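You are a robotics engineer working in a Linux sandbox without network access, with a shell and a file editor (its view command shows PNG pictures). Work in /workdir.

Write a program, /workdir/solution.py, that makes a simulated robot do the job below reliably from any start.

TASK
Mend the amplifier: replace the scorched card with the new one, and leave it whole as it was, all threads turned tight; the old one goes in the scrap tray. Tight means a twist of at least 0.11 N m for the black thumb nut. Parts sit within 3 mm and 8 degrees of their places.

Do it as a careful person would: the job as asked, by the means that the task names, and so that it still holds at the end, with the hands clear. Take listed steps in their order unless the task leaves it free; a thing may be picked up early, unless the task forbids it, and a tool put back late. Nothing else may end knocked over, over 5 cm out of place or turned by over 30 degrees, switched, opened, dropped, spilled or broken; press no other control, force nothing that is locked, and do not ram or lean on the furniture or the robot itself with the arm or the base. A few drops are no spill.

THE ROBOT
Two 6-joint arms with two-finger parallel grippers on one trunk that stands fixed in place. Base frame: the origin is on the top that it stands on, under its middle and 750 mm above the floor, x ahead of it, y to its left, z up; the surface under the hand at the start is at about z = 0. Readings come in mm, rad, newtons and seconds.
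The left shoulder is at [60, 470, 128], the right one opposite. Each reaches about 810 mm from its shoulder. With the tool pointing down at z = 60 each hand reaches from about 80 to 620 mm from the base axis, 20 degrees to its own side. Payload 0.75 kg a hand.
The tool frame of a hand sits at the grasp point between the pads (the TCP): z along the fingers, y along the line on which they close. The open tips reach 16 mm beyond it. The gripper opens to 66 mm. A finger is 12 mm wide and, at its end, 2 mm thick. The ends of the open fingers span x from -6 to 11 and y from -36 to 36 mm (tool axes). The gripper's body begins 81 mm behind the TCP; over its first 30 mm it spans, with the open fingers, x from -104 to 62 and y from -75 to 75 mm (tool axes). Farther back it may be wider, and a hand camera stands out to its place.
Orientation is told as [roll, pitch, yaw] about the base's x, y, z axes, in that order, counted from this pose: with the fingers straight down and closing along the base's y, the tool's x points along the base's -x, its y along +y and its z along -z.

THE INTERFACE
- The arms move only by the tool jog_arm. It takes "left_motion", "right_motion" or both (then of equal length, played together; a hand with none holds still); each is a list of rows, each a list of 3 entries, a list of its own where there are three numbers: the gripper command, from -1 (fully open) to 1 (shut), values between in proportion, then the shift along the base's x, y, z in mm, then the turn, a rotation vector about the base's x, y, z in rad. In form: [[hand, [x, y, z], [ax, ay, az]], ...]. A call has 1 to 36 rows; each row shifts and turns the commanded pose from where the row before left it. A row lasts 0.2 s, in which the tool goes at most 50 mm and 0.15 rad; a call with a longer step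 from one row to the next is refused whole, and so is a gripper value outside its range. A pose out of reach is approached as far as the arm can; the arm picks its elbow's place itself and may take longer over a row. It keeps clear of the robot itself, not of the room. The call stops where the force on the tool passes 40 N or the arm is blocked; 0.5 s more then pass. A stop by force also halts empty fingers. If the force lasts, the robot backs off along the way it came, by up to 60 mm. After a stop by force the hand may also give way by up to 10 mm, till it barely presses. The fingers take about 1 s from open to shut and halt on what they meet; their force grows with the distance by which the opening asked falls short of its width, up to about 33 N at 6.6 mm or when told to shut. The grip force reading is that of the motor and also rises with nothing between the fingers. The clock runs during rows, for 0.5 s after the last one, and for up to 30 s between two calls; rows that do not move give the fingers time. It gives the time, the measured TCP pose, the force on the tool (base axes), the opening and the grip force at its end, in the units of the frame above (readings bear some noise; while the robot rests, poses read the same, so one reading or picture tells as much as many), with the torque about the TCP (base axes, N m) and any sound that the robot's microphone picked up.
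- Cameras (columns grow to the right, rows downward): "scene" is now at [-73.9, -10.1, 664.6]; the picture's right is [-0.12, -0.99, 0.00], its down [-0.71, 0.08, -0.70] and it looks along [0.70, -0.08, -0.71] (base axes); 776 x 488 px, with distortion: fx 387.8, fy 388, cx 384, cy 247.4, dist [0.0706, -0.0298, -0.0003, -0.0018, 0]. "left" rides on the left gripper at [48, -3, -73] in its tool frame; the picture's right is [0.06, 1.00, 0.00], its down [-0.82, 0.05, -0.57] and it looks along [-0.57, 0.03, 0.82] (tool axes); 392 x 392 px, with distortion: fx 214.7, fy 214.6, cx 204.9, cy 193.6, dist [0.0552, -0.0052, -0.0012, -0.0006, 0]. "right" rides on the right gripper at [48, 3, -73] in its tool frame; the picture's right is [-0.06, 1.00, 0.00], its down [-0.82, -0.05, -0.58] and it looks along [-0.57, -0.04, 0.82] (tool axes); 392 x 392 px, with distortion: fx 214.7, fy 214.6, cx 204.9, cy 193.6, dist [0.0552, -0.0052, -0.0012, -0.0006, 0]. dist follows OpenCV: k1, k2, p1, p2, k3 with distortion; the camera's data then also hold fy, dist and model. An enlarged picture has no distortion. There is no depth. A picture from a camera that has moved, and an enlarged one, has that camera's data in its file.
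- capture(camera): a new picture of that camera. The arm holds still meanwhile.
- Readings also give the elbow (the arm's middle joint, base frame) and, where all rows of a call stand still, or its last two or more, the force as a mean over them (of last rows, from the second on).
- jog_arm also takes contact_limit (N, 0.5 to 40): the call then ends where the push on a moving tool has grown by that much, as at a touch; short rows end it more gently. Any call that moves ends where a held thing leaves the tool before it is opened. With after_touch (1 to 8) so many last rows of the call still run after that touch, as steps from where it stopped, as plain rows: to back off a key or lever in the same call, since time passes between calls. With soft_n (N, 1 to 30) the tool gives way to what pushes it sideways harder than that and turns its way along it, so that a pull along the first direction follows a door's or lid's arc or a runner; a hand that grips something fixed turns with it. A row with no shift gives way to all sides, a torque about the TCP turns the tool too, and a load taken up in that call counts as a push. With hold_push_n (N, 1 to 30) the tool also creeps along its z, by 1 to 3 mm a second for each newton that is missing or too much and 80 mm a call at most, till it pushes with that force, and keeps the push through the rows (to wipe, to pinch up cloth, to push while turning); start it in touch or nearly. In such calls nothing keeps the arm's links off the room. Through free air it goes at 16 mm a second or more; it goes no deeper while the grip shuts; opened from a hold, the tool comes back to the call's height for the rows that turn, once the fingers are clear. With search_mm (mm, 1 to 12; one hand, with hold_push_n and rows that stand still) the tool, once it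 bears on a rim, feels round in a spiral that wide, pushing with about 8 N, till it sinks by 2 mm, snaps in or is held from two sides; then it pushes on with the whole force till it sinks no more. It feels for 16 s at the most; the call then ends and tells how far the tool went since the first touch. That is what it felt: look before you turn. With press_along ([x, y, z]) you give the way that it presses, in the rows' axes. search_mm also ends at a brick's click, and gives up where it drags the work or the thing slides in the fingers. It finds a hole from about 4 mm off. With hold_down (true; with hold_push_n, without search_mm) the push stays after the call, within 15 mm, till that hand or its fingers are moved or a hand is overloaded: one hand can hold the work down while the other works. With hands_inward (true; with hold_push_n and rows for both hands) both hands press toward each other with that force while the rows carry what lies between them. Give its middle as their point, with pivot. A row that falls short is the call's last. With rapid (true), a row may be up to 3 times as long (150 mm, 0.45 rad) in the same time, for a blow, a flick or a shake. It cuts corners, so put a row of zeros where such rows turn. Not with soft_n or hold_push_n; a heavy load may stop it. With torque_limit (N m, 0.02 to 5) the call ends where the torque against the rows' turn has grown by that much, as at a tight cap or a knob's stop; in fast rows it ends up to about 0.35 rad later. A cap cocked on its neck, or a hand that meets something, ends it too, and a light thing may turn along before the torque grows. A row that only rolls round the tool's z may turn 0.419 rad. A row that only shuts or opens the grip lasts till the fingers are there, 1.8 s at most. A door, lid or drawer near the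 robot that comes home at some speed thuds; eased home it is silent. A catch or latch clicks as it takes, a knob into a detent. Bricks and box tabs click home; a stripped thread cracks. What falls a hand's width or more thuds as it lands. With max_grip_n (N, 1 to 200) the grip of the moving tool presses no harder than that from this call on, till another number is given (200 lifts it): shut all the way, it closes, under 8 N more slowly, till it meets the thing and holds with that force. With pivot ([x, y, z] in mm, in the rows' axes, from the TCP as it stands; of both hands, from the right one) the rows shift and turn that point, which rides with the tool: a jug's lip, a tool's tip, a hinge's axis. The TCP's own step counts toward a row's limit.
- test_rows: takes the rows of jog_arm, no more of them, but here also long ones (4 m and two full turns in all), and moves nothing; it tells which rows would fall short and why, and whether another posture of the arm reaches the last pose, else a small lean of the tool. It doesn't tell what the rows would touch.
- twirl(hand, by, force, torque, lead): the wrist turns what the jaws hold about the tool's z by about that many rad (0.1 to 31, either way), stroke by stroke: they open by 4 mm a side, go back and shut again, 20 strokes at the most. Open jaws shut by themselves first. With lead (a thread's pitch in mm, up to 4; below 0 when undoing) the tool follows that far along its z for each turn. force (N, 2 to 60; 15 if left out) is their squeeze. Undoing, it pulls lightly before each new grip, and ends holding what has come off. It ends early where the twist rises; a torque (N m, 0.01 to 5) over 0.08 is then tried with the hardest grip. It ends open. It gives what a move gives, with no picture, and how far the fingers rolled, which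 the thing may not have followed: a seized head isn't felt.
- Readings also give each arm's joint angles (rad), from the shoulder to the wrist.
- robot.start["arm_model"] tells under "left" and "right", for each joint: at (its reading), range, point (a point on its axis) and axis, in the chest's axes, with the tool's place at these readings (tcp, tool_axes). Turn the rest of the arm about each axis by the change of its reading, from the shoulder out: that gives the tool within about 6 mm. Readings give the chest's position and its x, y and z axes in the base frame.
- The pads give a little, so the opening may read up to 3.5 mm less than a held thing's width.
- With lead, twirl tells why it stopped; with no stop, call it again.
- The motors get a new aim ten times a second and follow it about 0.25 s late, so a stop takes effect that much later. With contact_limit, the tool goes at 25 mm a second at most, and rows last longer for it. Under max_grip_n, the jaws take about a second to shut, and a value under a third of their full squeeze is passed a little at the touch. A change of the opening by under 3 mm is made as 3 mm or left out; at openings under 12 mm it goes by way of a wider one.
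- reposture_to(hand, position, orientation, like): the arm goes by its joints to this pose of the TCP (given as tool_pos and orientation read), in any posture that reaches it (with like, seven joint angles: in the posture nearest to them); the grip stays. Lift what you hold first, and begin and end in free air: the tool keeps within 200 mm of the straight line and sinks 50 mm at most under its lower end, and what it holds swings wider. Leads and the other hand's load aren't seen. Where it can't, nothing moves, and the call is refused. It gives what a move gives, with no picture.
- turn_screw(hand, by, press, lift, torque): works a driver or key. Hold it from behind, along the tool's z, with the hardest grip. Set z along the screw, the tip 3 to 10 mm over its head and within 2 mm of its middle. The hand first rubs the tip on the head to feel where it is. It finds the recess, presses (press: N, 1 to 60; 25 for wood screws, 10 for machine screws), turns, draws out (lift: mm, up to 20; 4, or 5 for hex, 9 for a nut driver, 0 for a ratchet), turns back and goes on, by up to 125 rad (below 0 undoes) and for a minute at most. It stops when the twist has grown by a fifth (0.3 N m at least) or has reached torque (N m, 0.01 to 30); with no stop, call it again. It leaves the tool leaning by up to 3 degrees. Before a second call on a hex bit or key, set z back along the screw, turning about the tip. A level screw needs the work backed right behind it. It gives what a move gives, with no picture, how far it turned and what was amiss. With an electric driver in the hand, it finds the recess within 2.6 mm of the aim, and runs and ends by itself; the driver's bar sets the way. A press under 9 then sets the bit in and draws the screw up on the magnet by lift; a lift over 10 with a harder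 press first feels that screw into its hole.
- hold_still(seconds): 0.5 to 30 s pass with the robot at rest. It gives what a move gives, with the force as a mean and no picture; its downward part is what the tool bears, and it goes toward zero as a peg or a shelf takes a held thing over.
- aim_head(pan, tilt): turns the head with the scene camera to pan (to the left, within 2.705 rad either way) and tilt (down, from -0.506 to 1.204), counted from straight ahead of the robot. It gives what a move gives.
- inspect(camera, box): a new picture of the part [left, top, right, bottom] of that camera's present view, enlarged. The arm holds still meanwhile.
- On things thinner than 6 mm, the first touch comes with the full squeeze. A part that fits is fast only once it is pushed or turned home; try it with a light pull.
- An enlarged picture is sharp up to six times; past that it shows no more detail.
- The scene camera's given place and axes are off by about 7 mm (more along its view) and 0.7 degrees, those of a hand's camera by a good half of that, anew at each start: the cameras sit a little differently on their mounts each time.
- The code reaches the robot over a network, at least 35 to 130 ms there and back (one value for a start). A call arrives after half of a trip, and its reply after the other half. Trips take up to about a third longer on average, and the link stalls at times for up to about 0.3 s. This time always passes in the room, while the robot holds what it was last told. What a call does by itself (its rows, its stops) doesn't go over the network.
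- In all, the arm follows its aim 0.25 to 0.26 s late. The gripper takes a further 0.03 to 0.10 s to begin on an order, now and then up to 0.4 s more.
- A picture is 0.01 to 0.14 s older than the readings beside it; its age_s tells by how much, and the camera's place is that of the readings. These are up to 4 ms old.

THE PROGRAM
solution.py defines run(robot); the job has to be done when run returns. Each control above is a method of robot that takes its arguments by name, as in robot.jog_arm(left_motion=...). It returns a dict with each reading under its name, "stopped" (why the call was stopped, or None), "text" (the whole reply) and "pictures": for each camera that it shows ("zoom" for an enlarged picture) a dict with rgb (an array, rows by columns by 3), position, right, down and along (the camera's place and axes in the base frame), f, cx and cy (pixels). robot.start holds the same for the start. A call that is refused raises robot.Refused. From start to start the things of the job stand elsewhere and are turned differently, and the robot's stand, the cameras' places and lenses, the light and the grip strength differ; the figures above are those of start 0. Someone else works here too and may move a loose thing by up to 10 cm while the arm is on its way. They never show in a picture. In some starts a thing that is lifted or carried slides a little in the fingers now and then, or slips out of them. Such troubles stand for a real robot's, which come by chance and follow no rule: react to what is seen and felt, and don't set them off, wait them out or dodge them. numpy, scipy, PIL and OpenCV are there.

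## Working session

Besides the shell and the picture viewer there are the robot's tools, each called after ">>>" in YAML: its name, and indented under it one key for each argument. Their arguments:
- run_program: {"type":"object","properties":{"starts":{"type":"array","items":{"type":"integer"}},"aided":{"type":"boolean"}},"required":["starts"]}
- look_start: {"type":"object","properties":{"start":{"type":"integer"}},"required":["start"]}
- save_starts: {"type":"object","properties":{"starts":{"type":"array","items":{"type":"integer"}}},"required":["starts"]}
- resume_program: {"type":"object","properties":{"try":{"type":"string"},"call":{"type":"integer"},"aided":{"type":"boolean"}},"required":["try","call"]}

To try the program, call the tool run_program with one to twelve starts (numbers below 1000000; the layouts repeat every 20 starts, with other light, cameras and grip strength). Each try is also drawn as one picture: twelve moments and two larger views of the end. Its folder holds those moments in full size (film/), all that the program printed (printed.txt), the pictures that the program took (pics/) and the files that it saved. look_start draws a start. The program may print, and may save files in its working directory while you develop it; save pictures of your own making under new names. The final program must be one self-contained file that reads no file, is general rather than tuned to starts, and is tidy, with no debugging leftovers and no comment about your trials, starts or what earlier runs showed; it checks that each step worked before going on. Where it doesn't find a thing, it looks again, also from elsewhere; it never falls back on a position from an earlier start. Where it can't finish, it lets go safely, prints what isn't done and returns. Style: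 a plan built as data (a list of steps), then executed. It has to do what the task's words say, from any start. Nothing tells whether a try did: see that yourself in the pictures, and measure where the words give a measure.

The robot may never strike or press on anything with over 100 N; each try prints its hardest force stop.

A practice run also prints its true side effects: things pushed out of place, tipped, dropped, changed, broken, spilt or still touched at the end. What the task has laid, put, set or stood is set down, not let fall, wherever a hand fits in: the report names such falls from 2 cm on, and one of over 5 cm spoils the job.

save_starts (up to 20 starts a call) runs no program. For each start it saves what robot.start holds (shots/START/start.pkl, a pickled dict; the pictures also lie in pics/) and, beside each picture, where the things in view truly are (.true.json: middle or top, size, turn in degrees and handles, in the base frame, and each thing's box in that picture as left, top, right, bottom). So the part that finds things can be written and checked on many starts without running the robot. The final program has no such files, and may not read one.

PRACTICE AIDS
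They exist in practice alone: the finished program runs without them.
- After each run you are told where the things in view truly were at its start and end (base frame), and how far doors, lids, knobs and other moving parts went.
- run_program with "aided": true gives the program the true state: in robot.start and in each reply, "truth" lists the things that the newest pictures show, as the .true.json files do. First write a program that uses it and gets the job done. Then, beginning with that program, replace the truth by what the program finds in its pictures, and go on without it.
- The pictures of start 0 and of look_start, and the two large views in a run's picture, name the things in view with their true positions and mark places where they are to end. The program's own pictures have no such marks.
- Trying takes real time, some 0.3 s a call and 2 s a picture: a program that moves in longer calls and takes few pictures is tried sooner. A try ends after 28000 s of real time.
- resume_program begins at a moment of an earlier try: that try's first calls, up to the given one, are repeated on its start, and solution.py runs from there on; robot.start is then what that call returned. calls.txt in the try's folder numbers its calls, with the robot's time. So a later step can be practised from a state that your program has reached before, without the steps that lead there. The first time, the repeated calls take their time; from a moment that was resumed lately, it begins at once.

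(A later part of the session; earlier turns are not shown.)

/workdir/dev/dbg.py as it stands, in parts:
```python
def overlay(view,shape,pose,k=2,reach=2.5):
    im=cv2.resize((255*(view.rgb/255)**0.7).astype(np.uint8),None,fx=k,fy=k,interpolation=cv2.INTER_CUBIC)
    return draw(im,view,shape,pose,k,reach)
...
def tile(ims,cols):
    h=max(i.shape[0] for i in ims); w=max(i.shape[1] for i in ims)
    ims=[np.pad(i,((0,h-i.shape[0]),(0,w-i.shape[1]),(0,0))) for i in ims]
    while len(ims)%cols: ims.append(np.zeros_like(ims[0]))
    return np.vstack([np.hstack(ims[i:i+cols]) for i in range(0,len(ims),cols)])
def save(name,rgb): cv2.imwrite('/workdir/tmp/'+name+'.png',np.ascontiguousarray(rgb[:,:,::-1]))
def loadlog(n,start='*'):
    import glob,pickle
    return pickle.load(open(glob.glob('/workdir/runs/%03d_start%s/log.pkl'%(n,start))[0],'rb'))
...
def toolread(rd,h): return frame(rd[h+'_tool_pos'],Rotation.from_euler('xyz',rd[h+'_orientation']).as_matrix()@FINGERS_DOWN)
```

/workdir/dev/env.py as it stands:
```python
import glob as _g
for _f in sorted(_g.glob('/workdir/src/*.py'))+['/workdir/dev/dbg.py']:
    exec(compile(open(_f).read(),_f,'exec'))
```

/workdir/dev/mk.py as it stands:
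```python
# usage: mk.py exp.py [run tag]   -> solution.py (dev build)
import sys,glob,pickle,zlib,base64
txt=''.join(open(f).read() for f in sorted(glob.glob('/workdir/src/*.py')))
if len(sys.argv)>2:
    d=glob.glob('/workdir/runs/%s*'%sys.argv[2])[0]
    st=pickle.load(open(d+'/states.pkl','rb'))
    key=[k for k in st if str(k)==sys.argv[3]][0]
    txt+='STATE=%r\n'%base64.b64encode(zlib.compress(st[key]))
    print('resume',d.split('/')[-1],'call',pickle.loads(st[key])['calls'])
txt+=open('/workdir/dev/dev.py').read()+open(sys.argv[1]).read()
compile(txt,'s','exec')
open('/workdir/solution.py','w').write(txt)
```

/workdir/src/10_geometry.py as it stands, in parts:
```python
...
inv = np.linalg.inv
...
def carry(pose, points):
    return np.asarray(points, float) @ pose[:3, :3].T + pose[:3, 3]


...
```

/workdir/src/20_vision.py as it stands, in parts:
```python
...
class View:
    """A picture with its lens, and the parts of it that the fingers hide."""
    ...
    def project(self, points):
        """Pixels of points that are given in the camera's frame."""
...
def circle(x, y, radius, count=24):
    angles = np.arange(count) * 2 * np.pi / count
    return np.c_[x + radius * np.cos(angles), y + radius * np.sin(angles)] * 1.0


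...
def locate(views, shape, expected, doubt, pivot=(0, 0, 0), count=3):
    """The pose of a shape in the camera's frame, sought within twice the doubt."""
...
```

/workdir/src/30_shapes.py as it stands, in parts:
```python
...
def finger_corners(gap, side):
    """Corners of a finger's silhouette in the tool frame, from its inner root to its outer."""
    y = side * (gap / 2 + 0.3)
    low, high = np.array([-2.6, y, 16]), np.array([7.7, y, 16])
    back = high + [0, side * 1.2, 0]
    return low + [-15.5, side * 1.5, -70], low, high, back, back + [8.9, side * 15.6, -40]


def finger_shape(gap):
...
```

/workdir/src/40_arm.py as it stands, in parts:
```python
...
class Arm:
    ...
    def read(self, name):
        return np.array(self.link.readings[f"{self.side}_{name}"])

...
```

```bash
cd /workdir; cat > tmp/t.py <<'EOF'
exec(open('/workdir/dev/env.py').read())
st,LOG=loadlog(11)
for n,c,kw,r,rd in LOG: print(n,c,str(kw)[:150])
pic=LOG[-1][3]['pictures']['zoom']; rd=LOG[-1][4]
v=View(pic); mount=inv(toolread(st,'right'))@View(st['pictures']['right']).pose
sh=finger_shape(rd['right_finger_gap'])
fit=locate([v],sh,inv(mount),(4.5,4.5,4.5,0.003,0.003,0.003),(0,0,10)); print(fit.share,fit.matched,inv(fit.pose)[:3,3],mount[:3,3],rd['right_finger_gap'])
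save('a',tile([overlay(v,sh,fit.pose),overlay(v,sh,inv(mount))],2))
EOF
python3 tmp/t.py
```

```text
1 reposture_to {'hand': 'right', 'position': [240.0, -280.0, 110.0], 'orientation': [0.0, 0.0, 0.0]}
2 jog_arm {'right_motion': [[0.09090909090909094, [0.7755452834250605, 3.0084768232352417, -1.145659157969206], [-0.0023556469132465277, 0.004846228824444983, 0
3 jog_arm {'right_motion': [[0.09090909090909094, [0.0, 0.0, 0.0], [5.199275879666348e-19, 2.6884433261376667e-19, 4.607755811819962e-19]]]}
4 inspect {'camera': 'right', 'box': [130, 105, 280, 255]}
0.5883668850545063 62.36688981577767 [ 42.21   2.82 -71.18] [ 47.09   3.59 -73.41] 30.0
```

View /workdir/tmp/a.png

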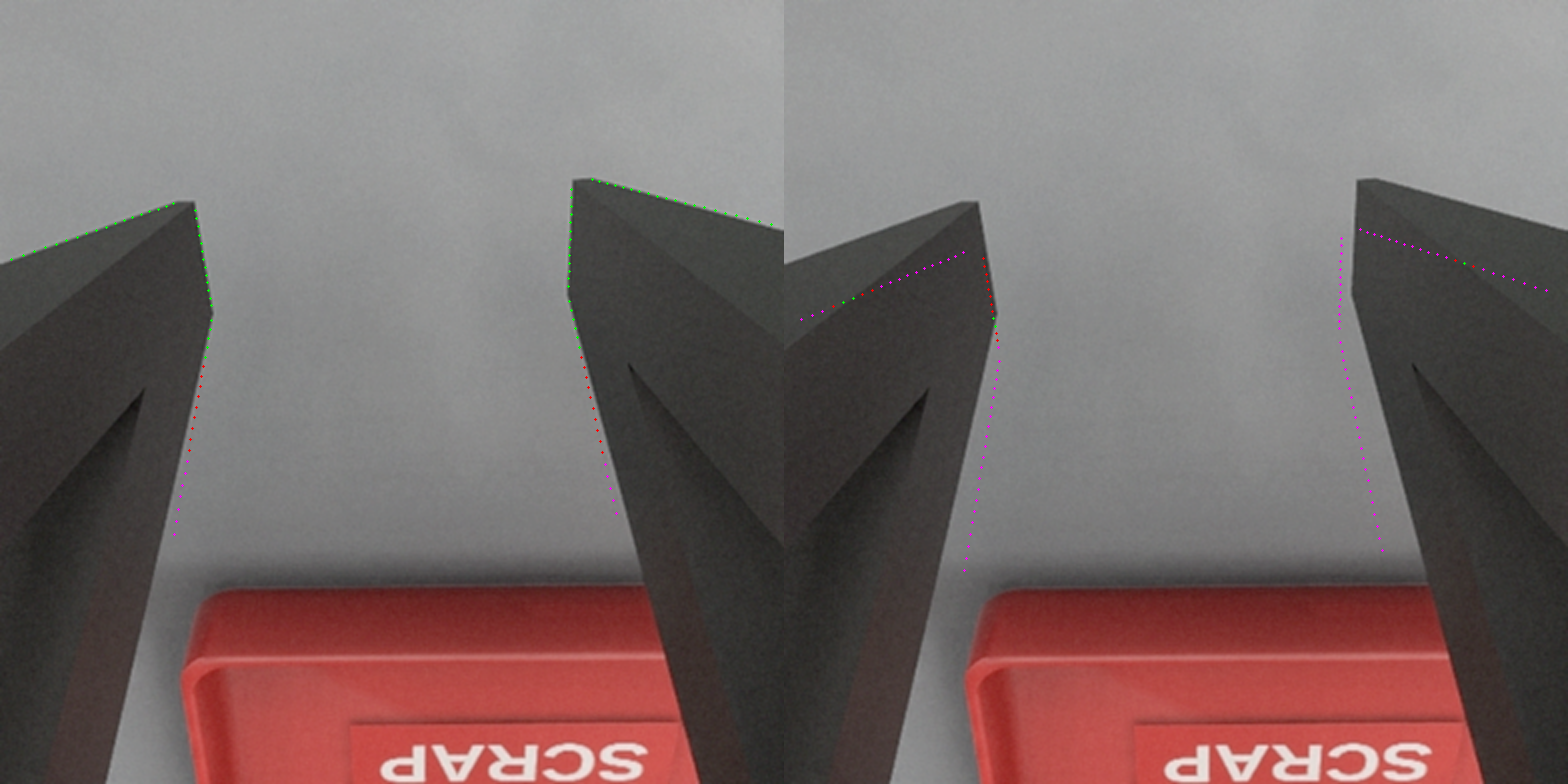

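```bash
cd /workdir; cat > tmp/t.py <<'EOF'
exec(open('/workdir/dev/env.py').read())
data=[]
for n,s,h in((11,5,'right'),(10,5,'left'),(9,5,'left'),(7,6,'left')):
    try: st,LOG=loadlog(n,s)
    except Exception as e: print(e); continue
    for row in LOG:
        if row[1]=='inspect':
            data.append((View(row[3]['pictures']['zoom']),inv(toolread(st,h))@View(st['pictures'][h]).pose,row[4][h+'_finger_gap'])); break
for yy in(1.5,2,2.3,2.6,3):
  for xx in(-14,-15.5,-17):
    def finger_corners(gap, side):
        y = side * (gap / 2 + 0.3)
        low, high = np.array([-2.6, y, 16]), np.array([7.7, y, 16])
        back = high + [0, side * 1.2, 0]
        return low + [xx, side * yy, -70], low, high, back, back + [8.9, side * 15.6, -40]
    o=[]
    for v,m,g in data:
        fit=locate([v],finger_shape(g),inv(m),(4.5,4.5,4.5,0.003,0.003,0.003),(0,0,10)); o.append((round(fit.share,2),inv(fit.pose)[:3,3].round(1).tolist()))
    print(yy,xx,o)
EOF
python3 tmp/t.py | sed 's/np.float64//g'
```

```text
1.5 -14 [((0.61), [42.2, 2.8, -71.1]), ((0.66), [45.5, -4.5, -74.7]), ((0.66), [45.4, -4.5, -74.7])]
1.5 -15.5 [((0.59), [42.2, 2.8, -71.2]), ((0.65), [45.5, -4.4, -74.8]), ((0.65), [45.5, -4.4, -74.8])]
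1.5 -17 [((0.58), [42.2, 2.8, -71.2]), ((0.64), [45.5, -4.4, -74.8]), ((0.64), [45.5, -4.4, -74.8])]
2 -14 [((0.64), [42.2, 2.8, -71.1]), ((0.69), [45.4, -4.5, -74.7]), ((0.69), [45.4, -4.5, -74.7])]
2 -15.5 [((0.61), [42.2, 2.8, -71.1]), ((0.67), [45.5, -4.5, -74.7]), ((0.67), [45.5, -4.5, -74.7])]
2 -17 [((0.59), [42.2, 2.8, -71.2]), ((0.65), [45.5, -4.4, -74.8]), ((0.65), [45.5, -4.4, -74.8])]
2.3 -14 [((0.67), [42.1, 2.8, -71.1]), ((0.72), [45.4, -4.5, -74.7]), ((0.72), [45.4, -4.5, -74.7])]
2.3 -15.5 [((0.63), [42.2, 2.8, -71.1]), ((0.68), [45.4, -4.5, -74.7]), ((0.68), [45.4, -4.5, -74.7])]
2.3 -17 [((0.6), [42.2, 2.8, -71.2]), ((0.66), [45.5, -4.4, -74.8]), ((0.66), [45.5, -4.4, -74.8])]
2.6 -14 [((0.72), [42.1, 2.8, -71.1]), ((0.77), [45.4, -4.5, -74.7]), ((0.77), [45.4, -4.5, -74.7])]
2.6 -15.5 [((0.65), [42.1, 2.8, -71.1]), ((0.7), [45.4, -4.5, -74.7]), ((0.7), [45.4, -4.5, -74.7])]
2.6 -17 [((0.62), [42.2, 2.8, -71.1]), ((0.67), [45.5, -4.5, -74.7]), ((0.67), [45.5, -4.4, -74.7])]
3 -14 [((0.83), [42.1, 2.9, -71.2]), ((0.84), [45.4, -4.4, -74.8]), ((0.84), [45.4, -4.4, -74.8])]
3 -15.5 [((0.71), [42.1, 2.8, -71.1]), ((0.75), [45.4, -4.5, -74.7]), ((0.75), [45.4, -4.5, -74.7])]
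3 -17 [((0.65), [42.1, 2.8, -71.1]), ((0.69), [45.4, -4.5, -74.7]), ((0.69), [45.4, -4.5, -74.7])]
```

```bash
cd /workdir; sed -i 's/for yy in(1.5,2,2.3,2.6,3)/for yy in(2.5,3,3.5,4,4.5)/; s/for xx in(-14,-15.5,-17)/for xx in(-11,-12.5,-14,-15.5)/' tmp/t.py; python3 tmp/t.py | sed 's/np.float64//g' | cut -c1-90
```

```text
2.5 -11 [((0.9), [42.3, 2.8, -71.4]), ((0.9), [45.6, -4.1, -74.9]), ((0.9), [45.6, -4.1, -
2.5 -12.5 [((0.82), [42.1, 2.8, -71.1]), ((0.84), [45.4, -4.4, -74.8]), ((0.84), [45.4, -4
2.5 -14 [((0.7), [42.1, 2.8, -71.1]), ((0.75), [45.4, -4.5, -74.7]), ((0.76), [45.4, -4.5,
2.5 -15.5 [((0.64), [42.1, 2.8, -71.1]), ((0.69), [45.4, -4.5, -74.7]), ((0.69), [45.4, -4
3 -11 [((0.81), [42.4, 2.9, -71.7]), ((0.89), [45.7, -4.2, -75.2]), ((0.89), [45.7, -4.2, 
3 -12.5 [((0.91), [42.3, 2.9, -71.5]), ((0.91), [45.6, -4.2, -74.9]), ((0.92), [45.6, -4.2
3 -14 [((0.83), [42.1, 2.9, -71.2]), ((0.84), [45.4, -4.4, -74.8]), ((0.84), [45.4, -4.4, 
3 -15.5 [((0.71), [42.1, 2.8, -71.1]), ((0.75), [45.4, -4.5, -74.7]), ((0.75), [45.4, -4.5
3.5 -11 [((0.68), [42.4, 3.0, -71.8]), ((0.82), [45.7, -4.5, -75.3]), ((0.82), [45.7, -4.5
3.5 -12.5 [((0.8), [42.4, 2.9, -71.7]), ((0.89), [45.7, -4.2, -75.2]), ((0.89), [45.7, -4.
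3.5 -14 [((0.9), [42.3, 2.9, -71.5]), ((0.93), [45.6, -4.2, -75.0]), ((0.93), [45.6, -4.2,
3.5 -15.5 [((0.84), [42.1, 2.9, -71.2]), ((0.85), [45.4, -4.4, -74.8]), ((0.85), [45.4, -4
4 -11 [((0.63), [42.3, 2.9, -71.7]), ((0.73), [45.7, -4.6, -75.4]), ((0.73), [45.7, -4.6, 
4 -12.5 [((0.68), [42.4, 2.9, -71.8]), ((0.8), [45.7, -4.5, -75.3]), ((0.8), [45.7, -4.5, 
4 -14 [((0.79), [42.4, 2.9, -71.7]), ((0.89), [45.7, -4.3, -75.2]), ((0.88), [45.7, -4.3, 
4 -15.5 [((0.9), [42.3, 2.9, -71.5]), ((0.94), [45.6, -4.2, -75.0]), ((0.94), [45.6, -4.2,
4.5 -11 [((0.6), [42.3, 2.9, -71.6]), ((0.67), [45.6, -4.5, -75.3]), ((0.67), [45.6, -4.5,
4.5 -12.5 [((0.63), [42.3, 2.9, -71.7]), ((0.71), [45.7, -4.6, -75.4]), ((0.71), [45.7, -4
4.5 -14 [((0.68), [42.4, 2.9, -71.7]), ((0.78), [45.7, -4.5, -75.4]), ((0.78), [45.7, -4.5
4.5 -15.5 [((0.78), [42.4, 2.9, -71.7]), ((0.88), [45.7, -4.4, -75.3]), ((0.88), [45.7, -4
```

```bash
cd /workdir; sed -i 's/low + \[-15.5, side \* 1.5, -70\]/low + [-15.5, side * 3.9, -70]/' src/30_shapes.py; python3 dev/mk.py dev/e8.py
```

```text
(no output)
```

>>> run_program:
  starts: [5]
  aided: true

```text
start 5: the program crashed; ended at 480 s after 389 calls; force stops 0; side effects: none; picture: runs/012_start5/film.png
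truly, at the start (base frame, mm): amplifier lid middle [340.0, 20.0, 76.0], turned -90.0 degrees; new card middle [315.0, 237.0, 14.0], turned -171.0 degrees; black thumb nut middle [289.0, 101.0, 73.0], turned -90.0 degrees; black thumb nut middle [391.0, 101.0, 73.0], turned -90.0 degrees; black thumb nut middle [289.0, -61.0, 73.0], turned -90.0 degrees; black thumb nut middle [391.0, -61.0, 73.0], turned -90.0 degrees; scrap top [390.0, -250.0, 9.0], turned -90.0 degrees; bench amplifier middle [335.0, 20.0, 40.0], turned -90.0 degrees; scrap tray middle [390.0, -250.0, 16.0], turned -90.0 degrees; repair tray middle [330.0, 20.0, 7.0], turned -90.0 degrees; amplifier leaflet middle [597.0, -117.0, 133.0], turned -86.0 degrees; team t-shirt middle [602.0, 262.0, 44.0], its own corners (two of the hem, then the upper outer ends) [[509.0, 255.0, 3.0], [612.0, 281.0, 2.0], [521.0, 138.0, 12.0], [534.0, 322.0, 1.0]], the middle of its top edge [711.0, 231.0, 4.0], 12% lying open
truly, at the end (base frame, mm): amplifier lid middle [339.0, 15.0, 76.0], turned -87.0 degrees; new card middle [315.0, 237.0, 14.0], turned -171.0 degrees; black thumb nut middle [226.0, 50.0, 12.0], turned -110.0 degrees; black thumb nut middle [380.0, 145.0, 12.0], turned -106.0 degrees; black thumb nut middle [292.0, -68.0, 73.0], turned -1.0 degrees; black thumb nut middle [394.0, -63.0, 73.0], turned -87.0 degrees; bench amplifier middle [334.0, 15.0, 40.0], turned -87.0 degrees; repair tray middle [330.0, 20.0, 7.0], turned -90.0 degrees; scrap tray middle [390.0, -250.0, 16.0], turned -90.0 degrees; amplifier leaflet middle [597.0, -117.0, 133.0], turned -86.0 degrees; team t-shirt middle [602.0, 262.0, 44.0], its own corners (two of the hem, then the upper outer ends) [[509.0, 255.0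, 3.0], [612.0, 281.0, 2.0], [521.0, 138.0, 12.0], [534.0, 322.0, 1.0]], the middle of its top edge [711.0, 231.0, 4.0], 12% lying open
55.0, 73.0], -90.0, 0), ([392.0, -55.0, 73.0], -90.0, 0)]
275 stroke 1 84.7 84.8 84.8 20.7 [-0.6  0.5 -7.7] 
288 stroke 2 85.9 86.0 86.0 20.7 [ 3.8  6.2 -6.9] 
297 stroke 3 87.2 87.2 87.2 20.4 [ 0.   2.4 -7.5] 
310 stroke 4 87.8 87.8 87.8 20.7 [ 3.5  8.4 -6.5] 
322 stroke 5 87.5 87.5 87.6 20.7 [ 0.1  0.5 -9.8] [([226.0, 50.0, 12.0], -110.0, 0), ([380.0, 145.0, 12.0], -106.0, 180), ([289.0, -55.0, 73.0], -88.0, 0), ([391.0, -55.0, 73.0], -90.0, 0)]
lift [np.float64(0.5)] 20.4
334 stroke 6 88.7 88.8 88.8 20.7 [-0.1  1.7 -7.9] [([226.0, 50.0, 12.0], -110.0, 0), ([380.0, 145.0, 12.0], -106.0, 180), ([289.0, -55.0, 73.0], -81.0, 0), ([391.0, -55.0, 73.0], -90.0, 0)]
lift [np.float64(0.4)] 20.7
344 stroke 7 90.5 90.6 90.7 20.4 [ -2.6  -4.2 -11.5] 
lift [np.float64(0.2)] 20.4
357 stroke 8 89.4 89.4 89.5 20.1 [ 1.7  4.8 -5.8] 
lift [np.float64(0.2)] 20.1
370 stroke 9 88.7 88.8 88.9 18.9 [ 3.8  4.4 -7.2] 
lift [np.float64(0.6)] 18.3
383 stroke 10 89.6 89.7 92.5 0.0 [ 4.4  8.8 -1.8] 
lift [np.float64(4.6), np.float64(6.9), np.float64(8.2), np.float64(11.7)] 0.0
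Traceback (most recent call last):
  File "solution.py", line 677, in run
    undo(j,B,2,(-118,-30)); dump_state(j,'n2')
    ~~~~^^^^^^^^^^^^^^^^^^
  File "solution.py", line 659, in undo
    a.move(shifted(a.pose,Z*30)); a.roll(-tool_yaw(a)*-1) ; a.view((130,90,280,240)); say(a,'held')
                                  ~~~~~~^^^^^^^^^^^^^^^^^
  File "solution.py", line 559, in roll
    return self.play([start @ spin(Z * angle * k / count) for k in range(1, count + 1)],
           ~~~~~~~~~^^^^^^^^^^^^^^^^^^^^^^^^^^^^^^^^^^^^^^^^^^^^^^^^^^^^^^^^^^^^^^^^^^^^
  File "solution.py", line 503, in play
    reply = self.link.call("jog_arm", **{f"{self.side}_motion": rows[first:first + 36]},
  File "solution.py", line 588, in _logged
    r=_call(self,control,**kw)
  File "solution.py", line 384, in call
    reply = getattr(self.robot, control)(**arguments)
Refused: row 1 steps farther than a row can; nothing moved
```

```bash
cd /workdir; sed 's/np.float64//g' runs/012_start5/printed.txt | cut -c1-230 | head -120
```

```text
== checkpoint cal call 9 t 8.7 real 15
14 fix 148 0.78 [290.5 101.9 125.8] [ 1.8  1.2 -0.7] [ 1.3 -0.1 -3.2]
16 fix 139 0.74 [287.9 100.1 104.8] [ 1.1  1.6 -1.3] [ 1.1 -0.5 -3.5]
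10.17652591248053
26  t 27.3 [290.2 100.1  84.8] q6 -2.79 gap 36.0 0.1 F [ 1.3 -1.8 -0.5] [0.08 0.1  0.01] e [ 0.  0.  1.  2. -1. -0.]
30 stroke 0 84.8 84.7 85.6 20.4 [ -2.4   2.4 -10.1] [([289.0, 101.0, 74.0], -130.0, 0), ([391.0, 101.0, 73.0], -90.0, 0), ([289.0, -61.0, 73.0], -90.0, 0), ([391.0, -61.0, 73.0], -90.0, 0)]
37 stroke 1 85.9 85.9 86.6 20.7 [-0.8  0.4 -6.2] 
44 stroke 2 86.8 86.9 87.9 20.4 [ 1.1 -2.8 -4.3] 
52 stroke 3 85.4 85.5 86.5 20.1 [ 1.7 -2.7 -6.3] 
59 stroke 4 86.8 87.0 88.3 20.7 [ 0.3  0.  -7.4] 
67 stroke 5 88.6 88.6 89.4 20.4 [ 1.  -1.9 -8.6] [([287.0, 103.0, 77.0], 27.0, 0), ([389.0, 103.0, 73.0], -90.0, 0), ([287.0, -59.0, 73.0], -90.0, 0), ([389.0, -59.0, 73.0], -90.0, 0)]
lift [(0.0)] 20.4
76 stroke 6 89.2 89.4 90.8 20.1 [ 0.5 -3.8 -0.4] [([285.0, 103.0, 79.0], -12.0, 1), ([387.0, 104.0, 73.0], -89.0, 0), ([287.0, -59.0, 73.0], -89.0, 0), ([389.0, -58.0, 73.0], -89.0, 0)]
lift [(1.9), (3.4), (1.2), (4.1)] 20.1
83 held t 113.1 [281.7 105.4 132.9] q6 1.09 gap 20.1 33.1 F [ 1.2 -3.4 -2.9] [0.09 0.04 0.04] e [ -0.  -8.  -1.  -0.   0. -15.]
88 down 28 t 119.2 [221.5  51.5  26.4] q6 1.25 gap 20.1 32.9 F [ 0.4 -1.1  4.4] [ 0.11 -0.02  0.04] e [ 1. 12. -3. -2.  2. -1.]
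89 down 26 t 120.1 [221.1  52.2  24.2] q6 1.25 gap 20.1 32.8 F [-3.5  8.6  1.5] [-0.12 -0.09  0.01] e [  1.  11. -13.  -4.   0.   0.]
90 down 24 t 121.1 [221.3  51.8  24.2] q6 1.25 gap 20.1 33.2 F [-1.6  6.4  6. ] [ 0.21  0.22 -0.05] e [ 0. 14. -9. -3. -9. -1.]
91 down 22 t 122.1 [221.7  50.8  24.3] q6 1.25 gap 20.1 33.2 F [-0.4  3.1 10.2] [0.34 0.12 0.03] e [ -0.  16.   0.   1. -12.  -2.]
[([226.0, 50.0, 12.0], -110.0, 0), ([387.0, 104.0, 73.0], -89.0, 0), ([287.0, -59.0, 73.0], -89.0, 0), ([389.0, -58.0, 73.0], -89.0, 0)]
== checkpoint n0 call 96 t 127.1 real 341
101 fix 110 0.81 [396.4  98.7 125. ] [ 5.1 -1.8 -2.1] [ 1.1 -1.  -3.9]
103 fix 95 0.81 [392.9 101.3 105.3] [ 5.4 -1.7 -2.1] [ 0.9 -0.9 -3.9]
0.36054416325284
108  t 140.2 [390.8 100.9  84.8] q6 -2.78 gap 36.3 0.0 F [ 4.8 -5.9 -2.6] [-0.04 -0.12 -0.05] e [  0. -12.   3.  -1.   3.   0.]
112 stroke 0 84.9 85.0 85.8 20.7 [ 3.2 -3.4 -8.2] [([226.0, 50.0, 12.0], -110.0, 0), ([386.0, 105.0, 74.0], -130.0, 0), ([287.0, -59.0, 73.0], -89.0, 0), ([389.0, -57.0, 73.0], -89.0, 0)]
119 stroke 1 87.2 87.3 88.1 20.4 [-1.6  2.4 -6.6] 
128 stroke 2 87.3 87.3 88.6 20.4 [ 0.2 -0.1 -1.4] 
137 stroke 3 86.2 86.3 87.3 20.1 [ 0.3 -0.3 -7.5] 
145 stroke 4 88.0 88.1 88.7 17.4 [ 0.3 -1.9 -5.8] 
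153 stroke 5 88.8 89.1 90.1 19.8 [-3.7  4.2 -7.5] [([226.0, 50.0, 12.0], -110.0, 0), ([385.0, 109.0, 77.0], -75.0, 0), ([289.0, -57.0, 73.0], -88.0, 0), ([391.0, -53.0, 73.0], -88.0, 0)]
lift [(0.0)] 19.8
162 stroke 6 89.0 89.0 89.9 17.1 [-7.9  6.3 -9.1] [([226.0, 50.0, 12.0], -110.0, 0), ([383.0, 112.0, 78.0], -103.0, 0), ([290.0, -55.0, 73.0], -87.0, 0), ([392.0, -50.0, 73.0], -87.0, 0)]
lift [(-0.1)] 17.1
171 stroke 7 90.1 90.2 94.5 17.4 [ 0.8 -1.3 -2.1] 
lift [(0.7)] 17.4
182 stroke 8 89.1 91.3 94.3 0.0 [ 3.5 -2.  -2.1] 
lift [(2.5), (3.0), (0.5)] 0.0
196 stroke 9 90.4 94.7 95.1 0.0 [ 4.8 -5.4 -2. ] 
lift [(2.8), (0.7)] 0.0
206 stroke 10 89.5 91.5 93.5 0.0 [ 0.8 -1.4 -2.9] 
lift [(2.7), (0.4)] 0.0
217 stroke 11 91.1 92.3 93.5 0.0 [ 7.8 -9.1  0.4] 
lift [(-0.2)] 0.0
225 held t 308.6 [390.4 102.8 118.1] q6 -3.05 gap 36.0 0.0 F [ 7.6 -6.7 -1. ] [0.05 0.14 0.08] e [    1.   -11.    -2.     1.     6. -2325.]
235 down 28 t 332.7 [220.5 111.9  26.7] q6 1.2 gap 36.0 0.0 F [-1.7  5.5  1.4] [-0.04 -0.05  0.02] e [ -1.  11. -11.  -5.  -6.   9.]
236 down 26 t 333.7 [221.1 111.2  26.2] q6 1.19 gap 36.0 0.1 F [-1.1  0.9  3.4] [ 0.09  0.04 -0.01] e [ 1. 13. -9. -4. -7. 12.]
237 down 24 t 334.6 [220.6 112.4  23.7] q6 1.2 gap 36.0 0.0 F [ 0.7 -1.4  3.4] [ 0.15  0.01 -0.02] e [ -0.  16. -10.  -5.  -2.  10.]
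238 down 22 t 335.6 [220.2 112.8  20.8] q6 1.19 gap 36.0 0.0 F [-1.7  3.5  2. ] [ 0.1   0.04 -0.01] e [ -0.  13. -14.  -3.  -6.  11.]
239 down 20 t 336.6 [220.7 112.3  20. ] q6 1.19 gap 36.0 0.0 F [-0.3  2.4  2.7] [ 0.1   0.01 -0.07] e [  1.  15. -12.  -3.  -7.  11.]
[([226.0, 50.0, 12.0], -110.0, 0), ([380.0, 145.0, 12.0], -106.0, 180), ([290.0, -55.0, 73.0], -90.0, 0), ([392.0, -55.0, 73.0], -90.0, 0)]
== checkpoint n1 call 245 t 342.5 real 802
250 fix 153 0.77 [287.8 -60.  123.6] [-2.9 -0.6 -0. ] [ 0.7 -0.   2.3]
252 fix 152 0.79 [287.4 -60.  105.6] [-3.2 -1.1 -0.7] [ 1.  -0.3  2.3]
0.5124913042649436
262  t 364.9 [289.2 -61.1  84.8] q6 3.05 gap 36.0 0.1 F [-0.8 -0.9 -1. ] [-0.05  0.16  0.  ] e [-0. -1.  2. -3. -5. -1.]
266 stroke 0 84.4 84.4 84.4 20.7 [ 6.8 10.6 -1.2] [([226.0, 50.0, 12.0], -110.0, 0), ([380.0, 145.0, 12.0], -106.0, 180), ([290.0, -55.0, 73.0], -90.0, 0), ([392.0, -55.0, 73.0], -90.0, 0)]
275 stroke 1 84.7 84.8 84.8 20.7 [-0.6  0.5 -7.7] 
288 stroke 2 85.9 86.0 86.0 20.7 [ 3.8  6.2 -6.9] 
297 stroke 3 87.2 87.2 87.2 20.4 [ 0.   2.4 -7.5] 
310 stroke 4 87.8 87.8 87.8 20.7 [ 3.5  8.4 -6.5] 
322 stroke 5 87.5 87.5 87.6 20.7 [ 0.1  0.5 -9.8] [([226.0, 50.0, 12.0], -110.0, 0), ([380.0, 145.0, 12.0], -106.0, 180), ([289.0, -55.0, 73.0], -88.0, 0), ([391.0, -55.0, 73.0], -90.0, 0)]
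lift [(0.5)] 20.4
334 stroke 6 88.7 88.8 88.8 20.7 [-0.1  1.7 -7.9] [([226.0, 50.0, 12.0], -110.0, 0), ([380.0, 145.0, 12.0], -106.0, 180), ([289.0, -55.0, 73.0], -81.0, 0), ([391.0, -55.0, 73.0], -90.0, 0)]
lift [(0.4)] 20.7
344 stroke 7 90.5 90.6 90.7 20.4 [ -2.6  -4.2 -11.5] 
lift [(0.2)] 20.4
357 stroke 8 89.4 89.4 89.5 20.1 [ 1.7  4.8 -5.8] 
lift [(0.2)] 20.1
370 stroke 9 88.7 88.8 88.9 18.9 [ 3.8  4.4 -7.2] 
lift [(0.6)] 18.3
383 stroke 10 89.6 89.7 92.5 0.0 [ 4.4  8.8 -1.8] 
lift [(4.6), (6.9), (8.2), (11.7)] 0.0
Traceback (most recent call last):
  File "solution.py", line 677, in run
    undo(j,B,2,(-118,-30)); dump_state(j,'n2')
    ~~~~^^^^^^^^^^^^^^^^^^
  File "solution.py", line 659, in undo
    a.move(shifted(a.pose,Z*30)); a.roll(-tool_yaw(a)*-1) ; a.view((130,90,280,240)); say(a,'held')
                                  ~~~~~~^^^^^^^^^^^^^^^^^
  File "solution.py", line 559, in roll
    return self.play([start @ spin(Z * angle * k / count) for k in range(1, count + 1)],
           ~~~~~~~~~^^^^^^^^^^^^^^^^^^^^^^^^^^^^^^^^^^^^^^^^^^^^^^^^^^^^^^^^^^^^^^^^^^^^
  File "solution.py", line 503, in play
    reply = self.link.call("jog_arm", **{f"{self.side}_motion": rows[first:first + 36]},
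  File "solution.py", line 588, in _logged
    r=_call(self,control,**kw)
  File "solution.py", line 384, in call
    reply = getattr(self.robot, control)(**arguments)
Refused: row 1 steps farther than a row can; nothing moved
```

View /workdir/runs/012_start5/film.png

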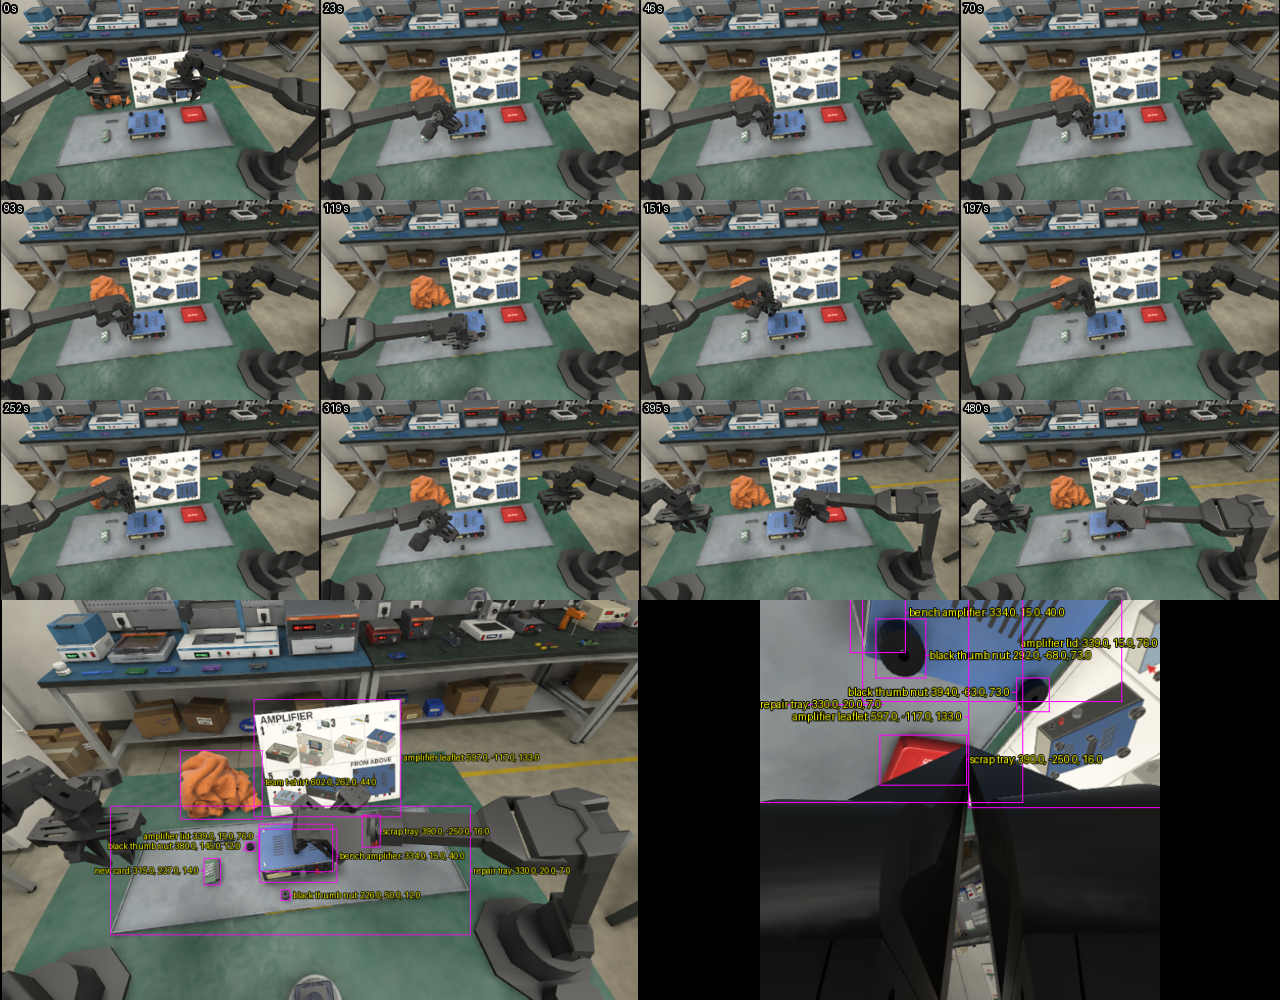

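```bash
cd /workdir; for d in runs/005* runs/007*; do echo $d; stat -c '%y %n' $d/* | cut -c12-19,36- | sort | sed -n '1p;$p'; ls --full-time $d/pics | awk '{print $7,$9}' | sed -n '2p;$p'; done; grep -E "rolled|shut" runs/010_start5/printed.txt | cut -c1-160; cat > tmp/t.py <<'EOF'
exec(open('/workdir/dev/env.py').read())
st,LOG=loadlog(12)
for h in('left','right'):
    m=st['arm_model'][h]; print(np.array(m['range']).tolist(),np.array(m['axis'])[6],np.array(m['tool_axes'])[2], m['at'])
for n,c,kw,r,rd in LOG[26:34]: print(n,c,len(kw.get('left_motion',[])),rd['time_s'],rd['left_tool_pos'],rd['left_finger_gap'])
print(LOG[30][3]['text'])
EOF
python3 tmp/t.py
```

```text
runs/005_start5
00:00:00 runs/005_start5/calls.txt
13:30:33 runs/005_start5/film
00:00:00.000000000 000_left.json
00:00:00.000000000 053_right.png
runs/005_start6
00:00:00 runs/005_start6/calls.txt
13:30:40 runs/005_start6/film
00:00:00.000000000 000_left.json
00:00:00.000000000 055_right.png
runs/005_start7
00:00:00 runs/005_start7/calls.txt
13:30:37 runs/005_start7/film
00:00:00.000000000 000_left.json
00:00:00.000000000 054_right.png
runs/007_start5
00:00:00 runs/007_start5/calls.txt
13:43:28 runs/007_start5/film
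00:00:00.000000000 000_left.json
00:00:00.000000000 000_scene.png
runs/007_start6
00:00:00 runs/007_start6/calls.txt
13:43:32 runs/007_start6/film
00:00:00.000000000 000_left.json
00:00:00.000000000 000_scene.png
23 shut t 24.5 [288.8 100.1  84.5] q6 -2.77 gap 20.4 33.4 F [-2.6  4.9  0.3] [-0.22  0.03 -0.04] e [-1. -1.  2. -0.  1. -1.]
24 rolled t 27.8 [288.1 100.1  85.2] q6 2.79 gap 20.4 32.7 F [0.6 1.5 0. ] [ 0.09  0.2  -0.06] e [-2.  1.  1.  0.  1.  8.]
32 rolled t 38.6 [288.3 100.5  86.2] q6 2.79 gap 20.7 32.9 F [-3.4  6.8 -0.4] [-0.07  0.14 -0.07] e [ 0.  2. -1. -0. -1.  3.]
40 rolled t 50.6 [288.3  99.4  87.9] q6 2.78 gap 20.4 33.2 F [ 0.8 -2.  -0.1] [ 0.17  0.19 -0.13] e [ 1.  2. -1. -3.  2. 13.]
48 rolled t 61.4 [288.6  99.2  89.1] q6 2.78 gap 20.7 32.9 F [-2.6  3.4 -0.1] [ 0.02  0.3  -0.08] e [-2.  2. -1. -1.  3. 10.]
56 rolled t 72.9 [288.9  98.5  90. ] q6 2.78 gap 20.4 33.3 F [ 1.6 -3.2  1.1] [ 0.11  0.22 -0.07] e [-3.  2. -1. -3.  7.  9.]
64 rolled t 83.8 [288.3 100.1  90.6] q6 2.79 gap 20.4 33.1 F [-1.8  3.9 -0.7] [ 0.03  0.15 -0.08] e [-1.  3. -1. -3.  2. 10.]
72 rolled t 95.2 [288.5 100.9  91.2] q6 2.78 gap 20.7 32.8 F [-0.7  1.3  0.6] [-0.12 -0.05 -0.05] e [ 1.  1.  0. -1. -4. 12.]
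80 rolled t 107.0 [288.5 100.8  90.5] q6 2.79 gap 20.4 33.1 F [-2.8  1.3  0. ] [-0.11 -0.1  -0.1 ] e [-1. -1.  0.  1. -1. 15.]
87 rolled t 117.5 [288.6 100.5  90.6] q6 2.8 gap 20.7 33.1 F [ 2.2 -3.6  0.5] [-0.02  0.13 -0.07] e [-1. -1.  2. -1.  1.  9.]
[[-3.05433, 3.05433], [-1.81514, 1.22173], [0.0, 0.0], [0.03491, 3.10669], [-3.05433, 3.05433], [-1.8326, 2.19911], [-3.05433, 3.05433]] [ 0.01 -0.02  1.  ] [-0.01  0.02 -1.  ] [0.89343, 0.22602, 0.00017, 1.26554, 0.00087, 1.67168, 0.88785]
[[-3.05433, 3.05433], [-1.81514, 1.22173], [0.0, 0.0], [0.03491, 3.10669], [-3.05433, 3.05433], [-1.8326, 2.19911], [-3.05433, 3.05433]] [-0.01 -0.01 -1.  ] [-0.01 -0.01 -1.  ] [0.88872, 0.19181, 0.0, 1.31301, 0.00192, 1.65649, 0.87947]
27 jog_arm 1 28.6 [288.8, 98.1, 86.1] 20.4
28 jog_arm 1 29.3 [288.8, 98.1, 86.1] 20.4
29 jog_arm 2 30.3 [288.5, 98.6, 86.0] 20.4
30 jog_arm 14 33.7 [287.2, 98.0, 86.9] 20.4
31 jog_arm 1 34.9 [287.3, 98.3, 87.0] 36.3
32 jog_arm 1 35.7 [287.3, 98.3, 87.0] 36.3
33 jog_arm 14 39.3 [287.1, 98.0, 87.0] 36.3
34 jog_arm 1 40.5 [287.9, 98.8, 87.2] 20.7
time_s: 34.9
left_tool_pos: [287.3, 98.3, 87.0]
left_orientation: [0.003, 0.024, 1.777]
left_force: [1.8, -2.3, -0.7]
left_moment: [-0.05, 0.07, 0.08]
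left_finger_gap: 36.3
left_grip_force: 0.1
left_joint angles: [1.018, 0.321, 0.0, 1.616, 0.012, 1.183, 2.789]
left_elbow: [138.8, 341.1, 393.8]
right_tool_pos: [248.6, -330.2, 215.3]
right_orientation: [-0.009, 0.014, -0.002]
right_force: [-0.6, 0.0, 0.5]
right_moment: [-0.02, -0.02, -0.11]
right_finger_gap: 30.0
right_grip_force: 0.0
right_joint angles: [0.637, -0.398, 0.0, 2.012, 0.002, 1.546, 0.637]
right_elbow: [11.0, -507.0, 428.0]
left joints allow a turn about the tool's z of: [5.76, -0.175]
chest position: [-0.0, 0.0, 128.0]
chest axes: [[1.0, 0.0, 0.0], [0.0, 1.0, 0.0], [0.0, 0.0, 1.0]]
head pan, tilt: [-0.112, 0.841]
```

```bash
cd /workdir; cat > tmp/t.py <<'EOF'
exec(open('/workdir/dev/env.py').read())
st,LOG=loadlog(12)
ims=[]
for n,c,kw,r,rd in LOG:
    if c in('inspect','capture') and n in (16,83,95,103,225):
        p=list(r['pictures'].values())[0]; im=(255*(p['rgb']/255)**.6).astype(np.uint8); cv2.putText(im,str(n),(5,15),0,.5,(255,255,0))
        v=View(p)
        if 'mount' in r:
            for z in (16,5):
                uv=v.project(carry(inv(r['mount']),np.c_[circle(0,0,11),np.full(24,z)])); 
                for q in uv: cv2.circle(im,tuple(np.round(q).astype(int)),1,(255,0,0) if z==16 else (0,255,0),-1)
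        ims.append(im)
save('a',tile(ims,5))
EOF
python3 tmp/t.py
```

```text
(no output)
```

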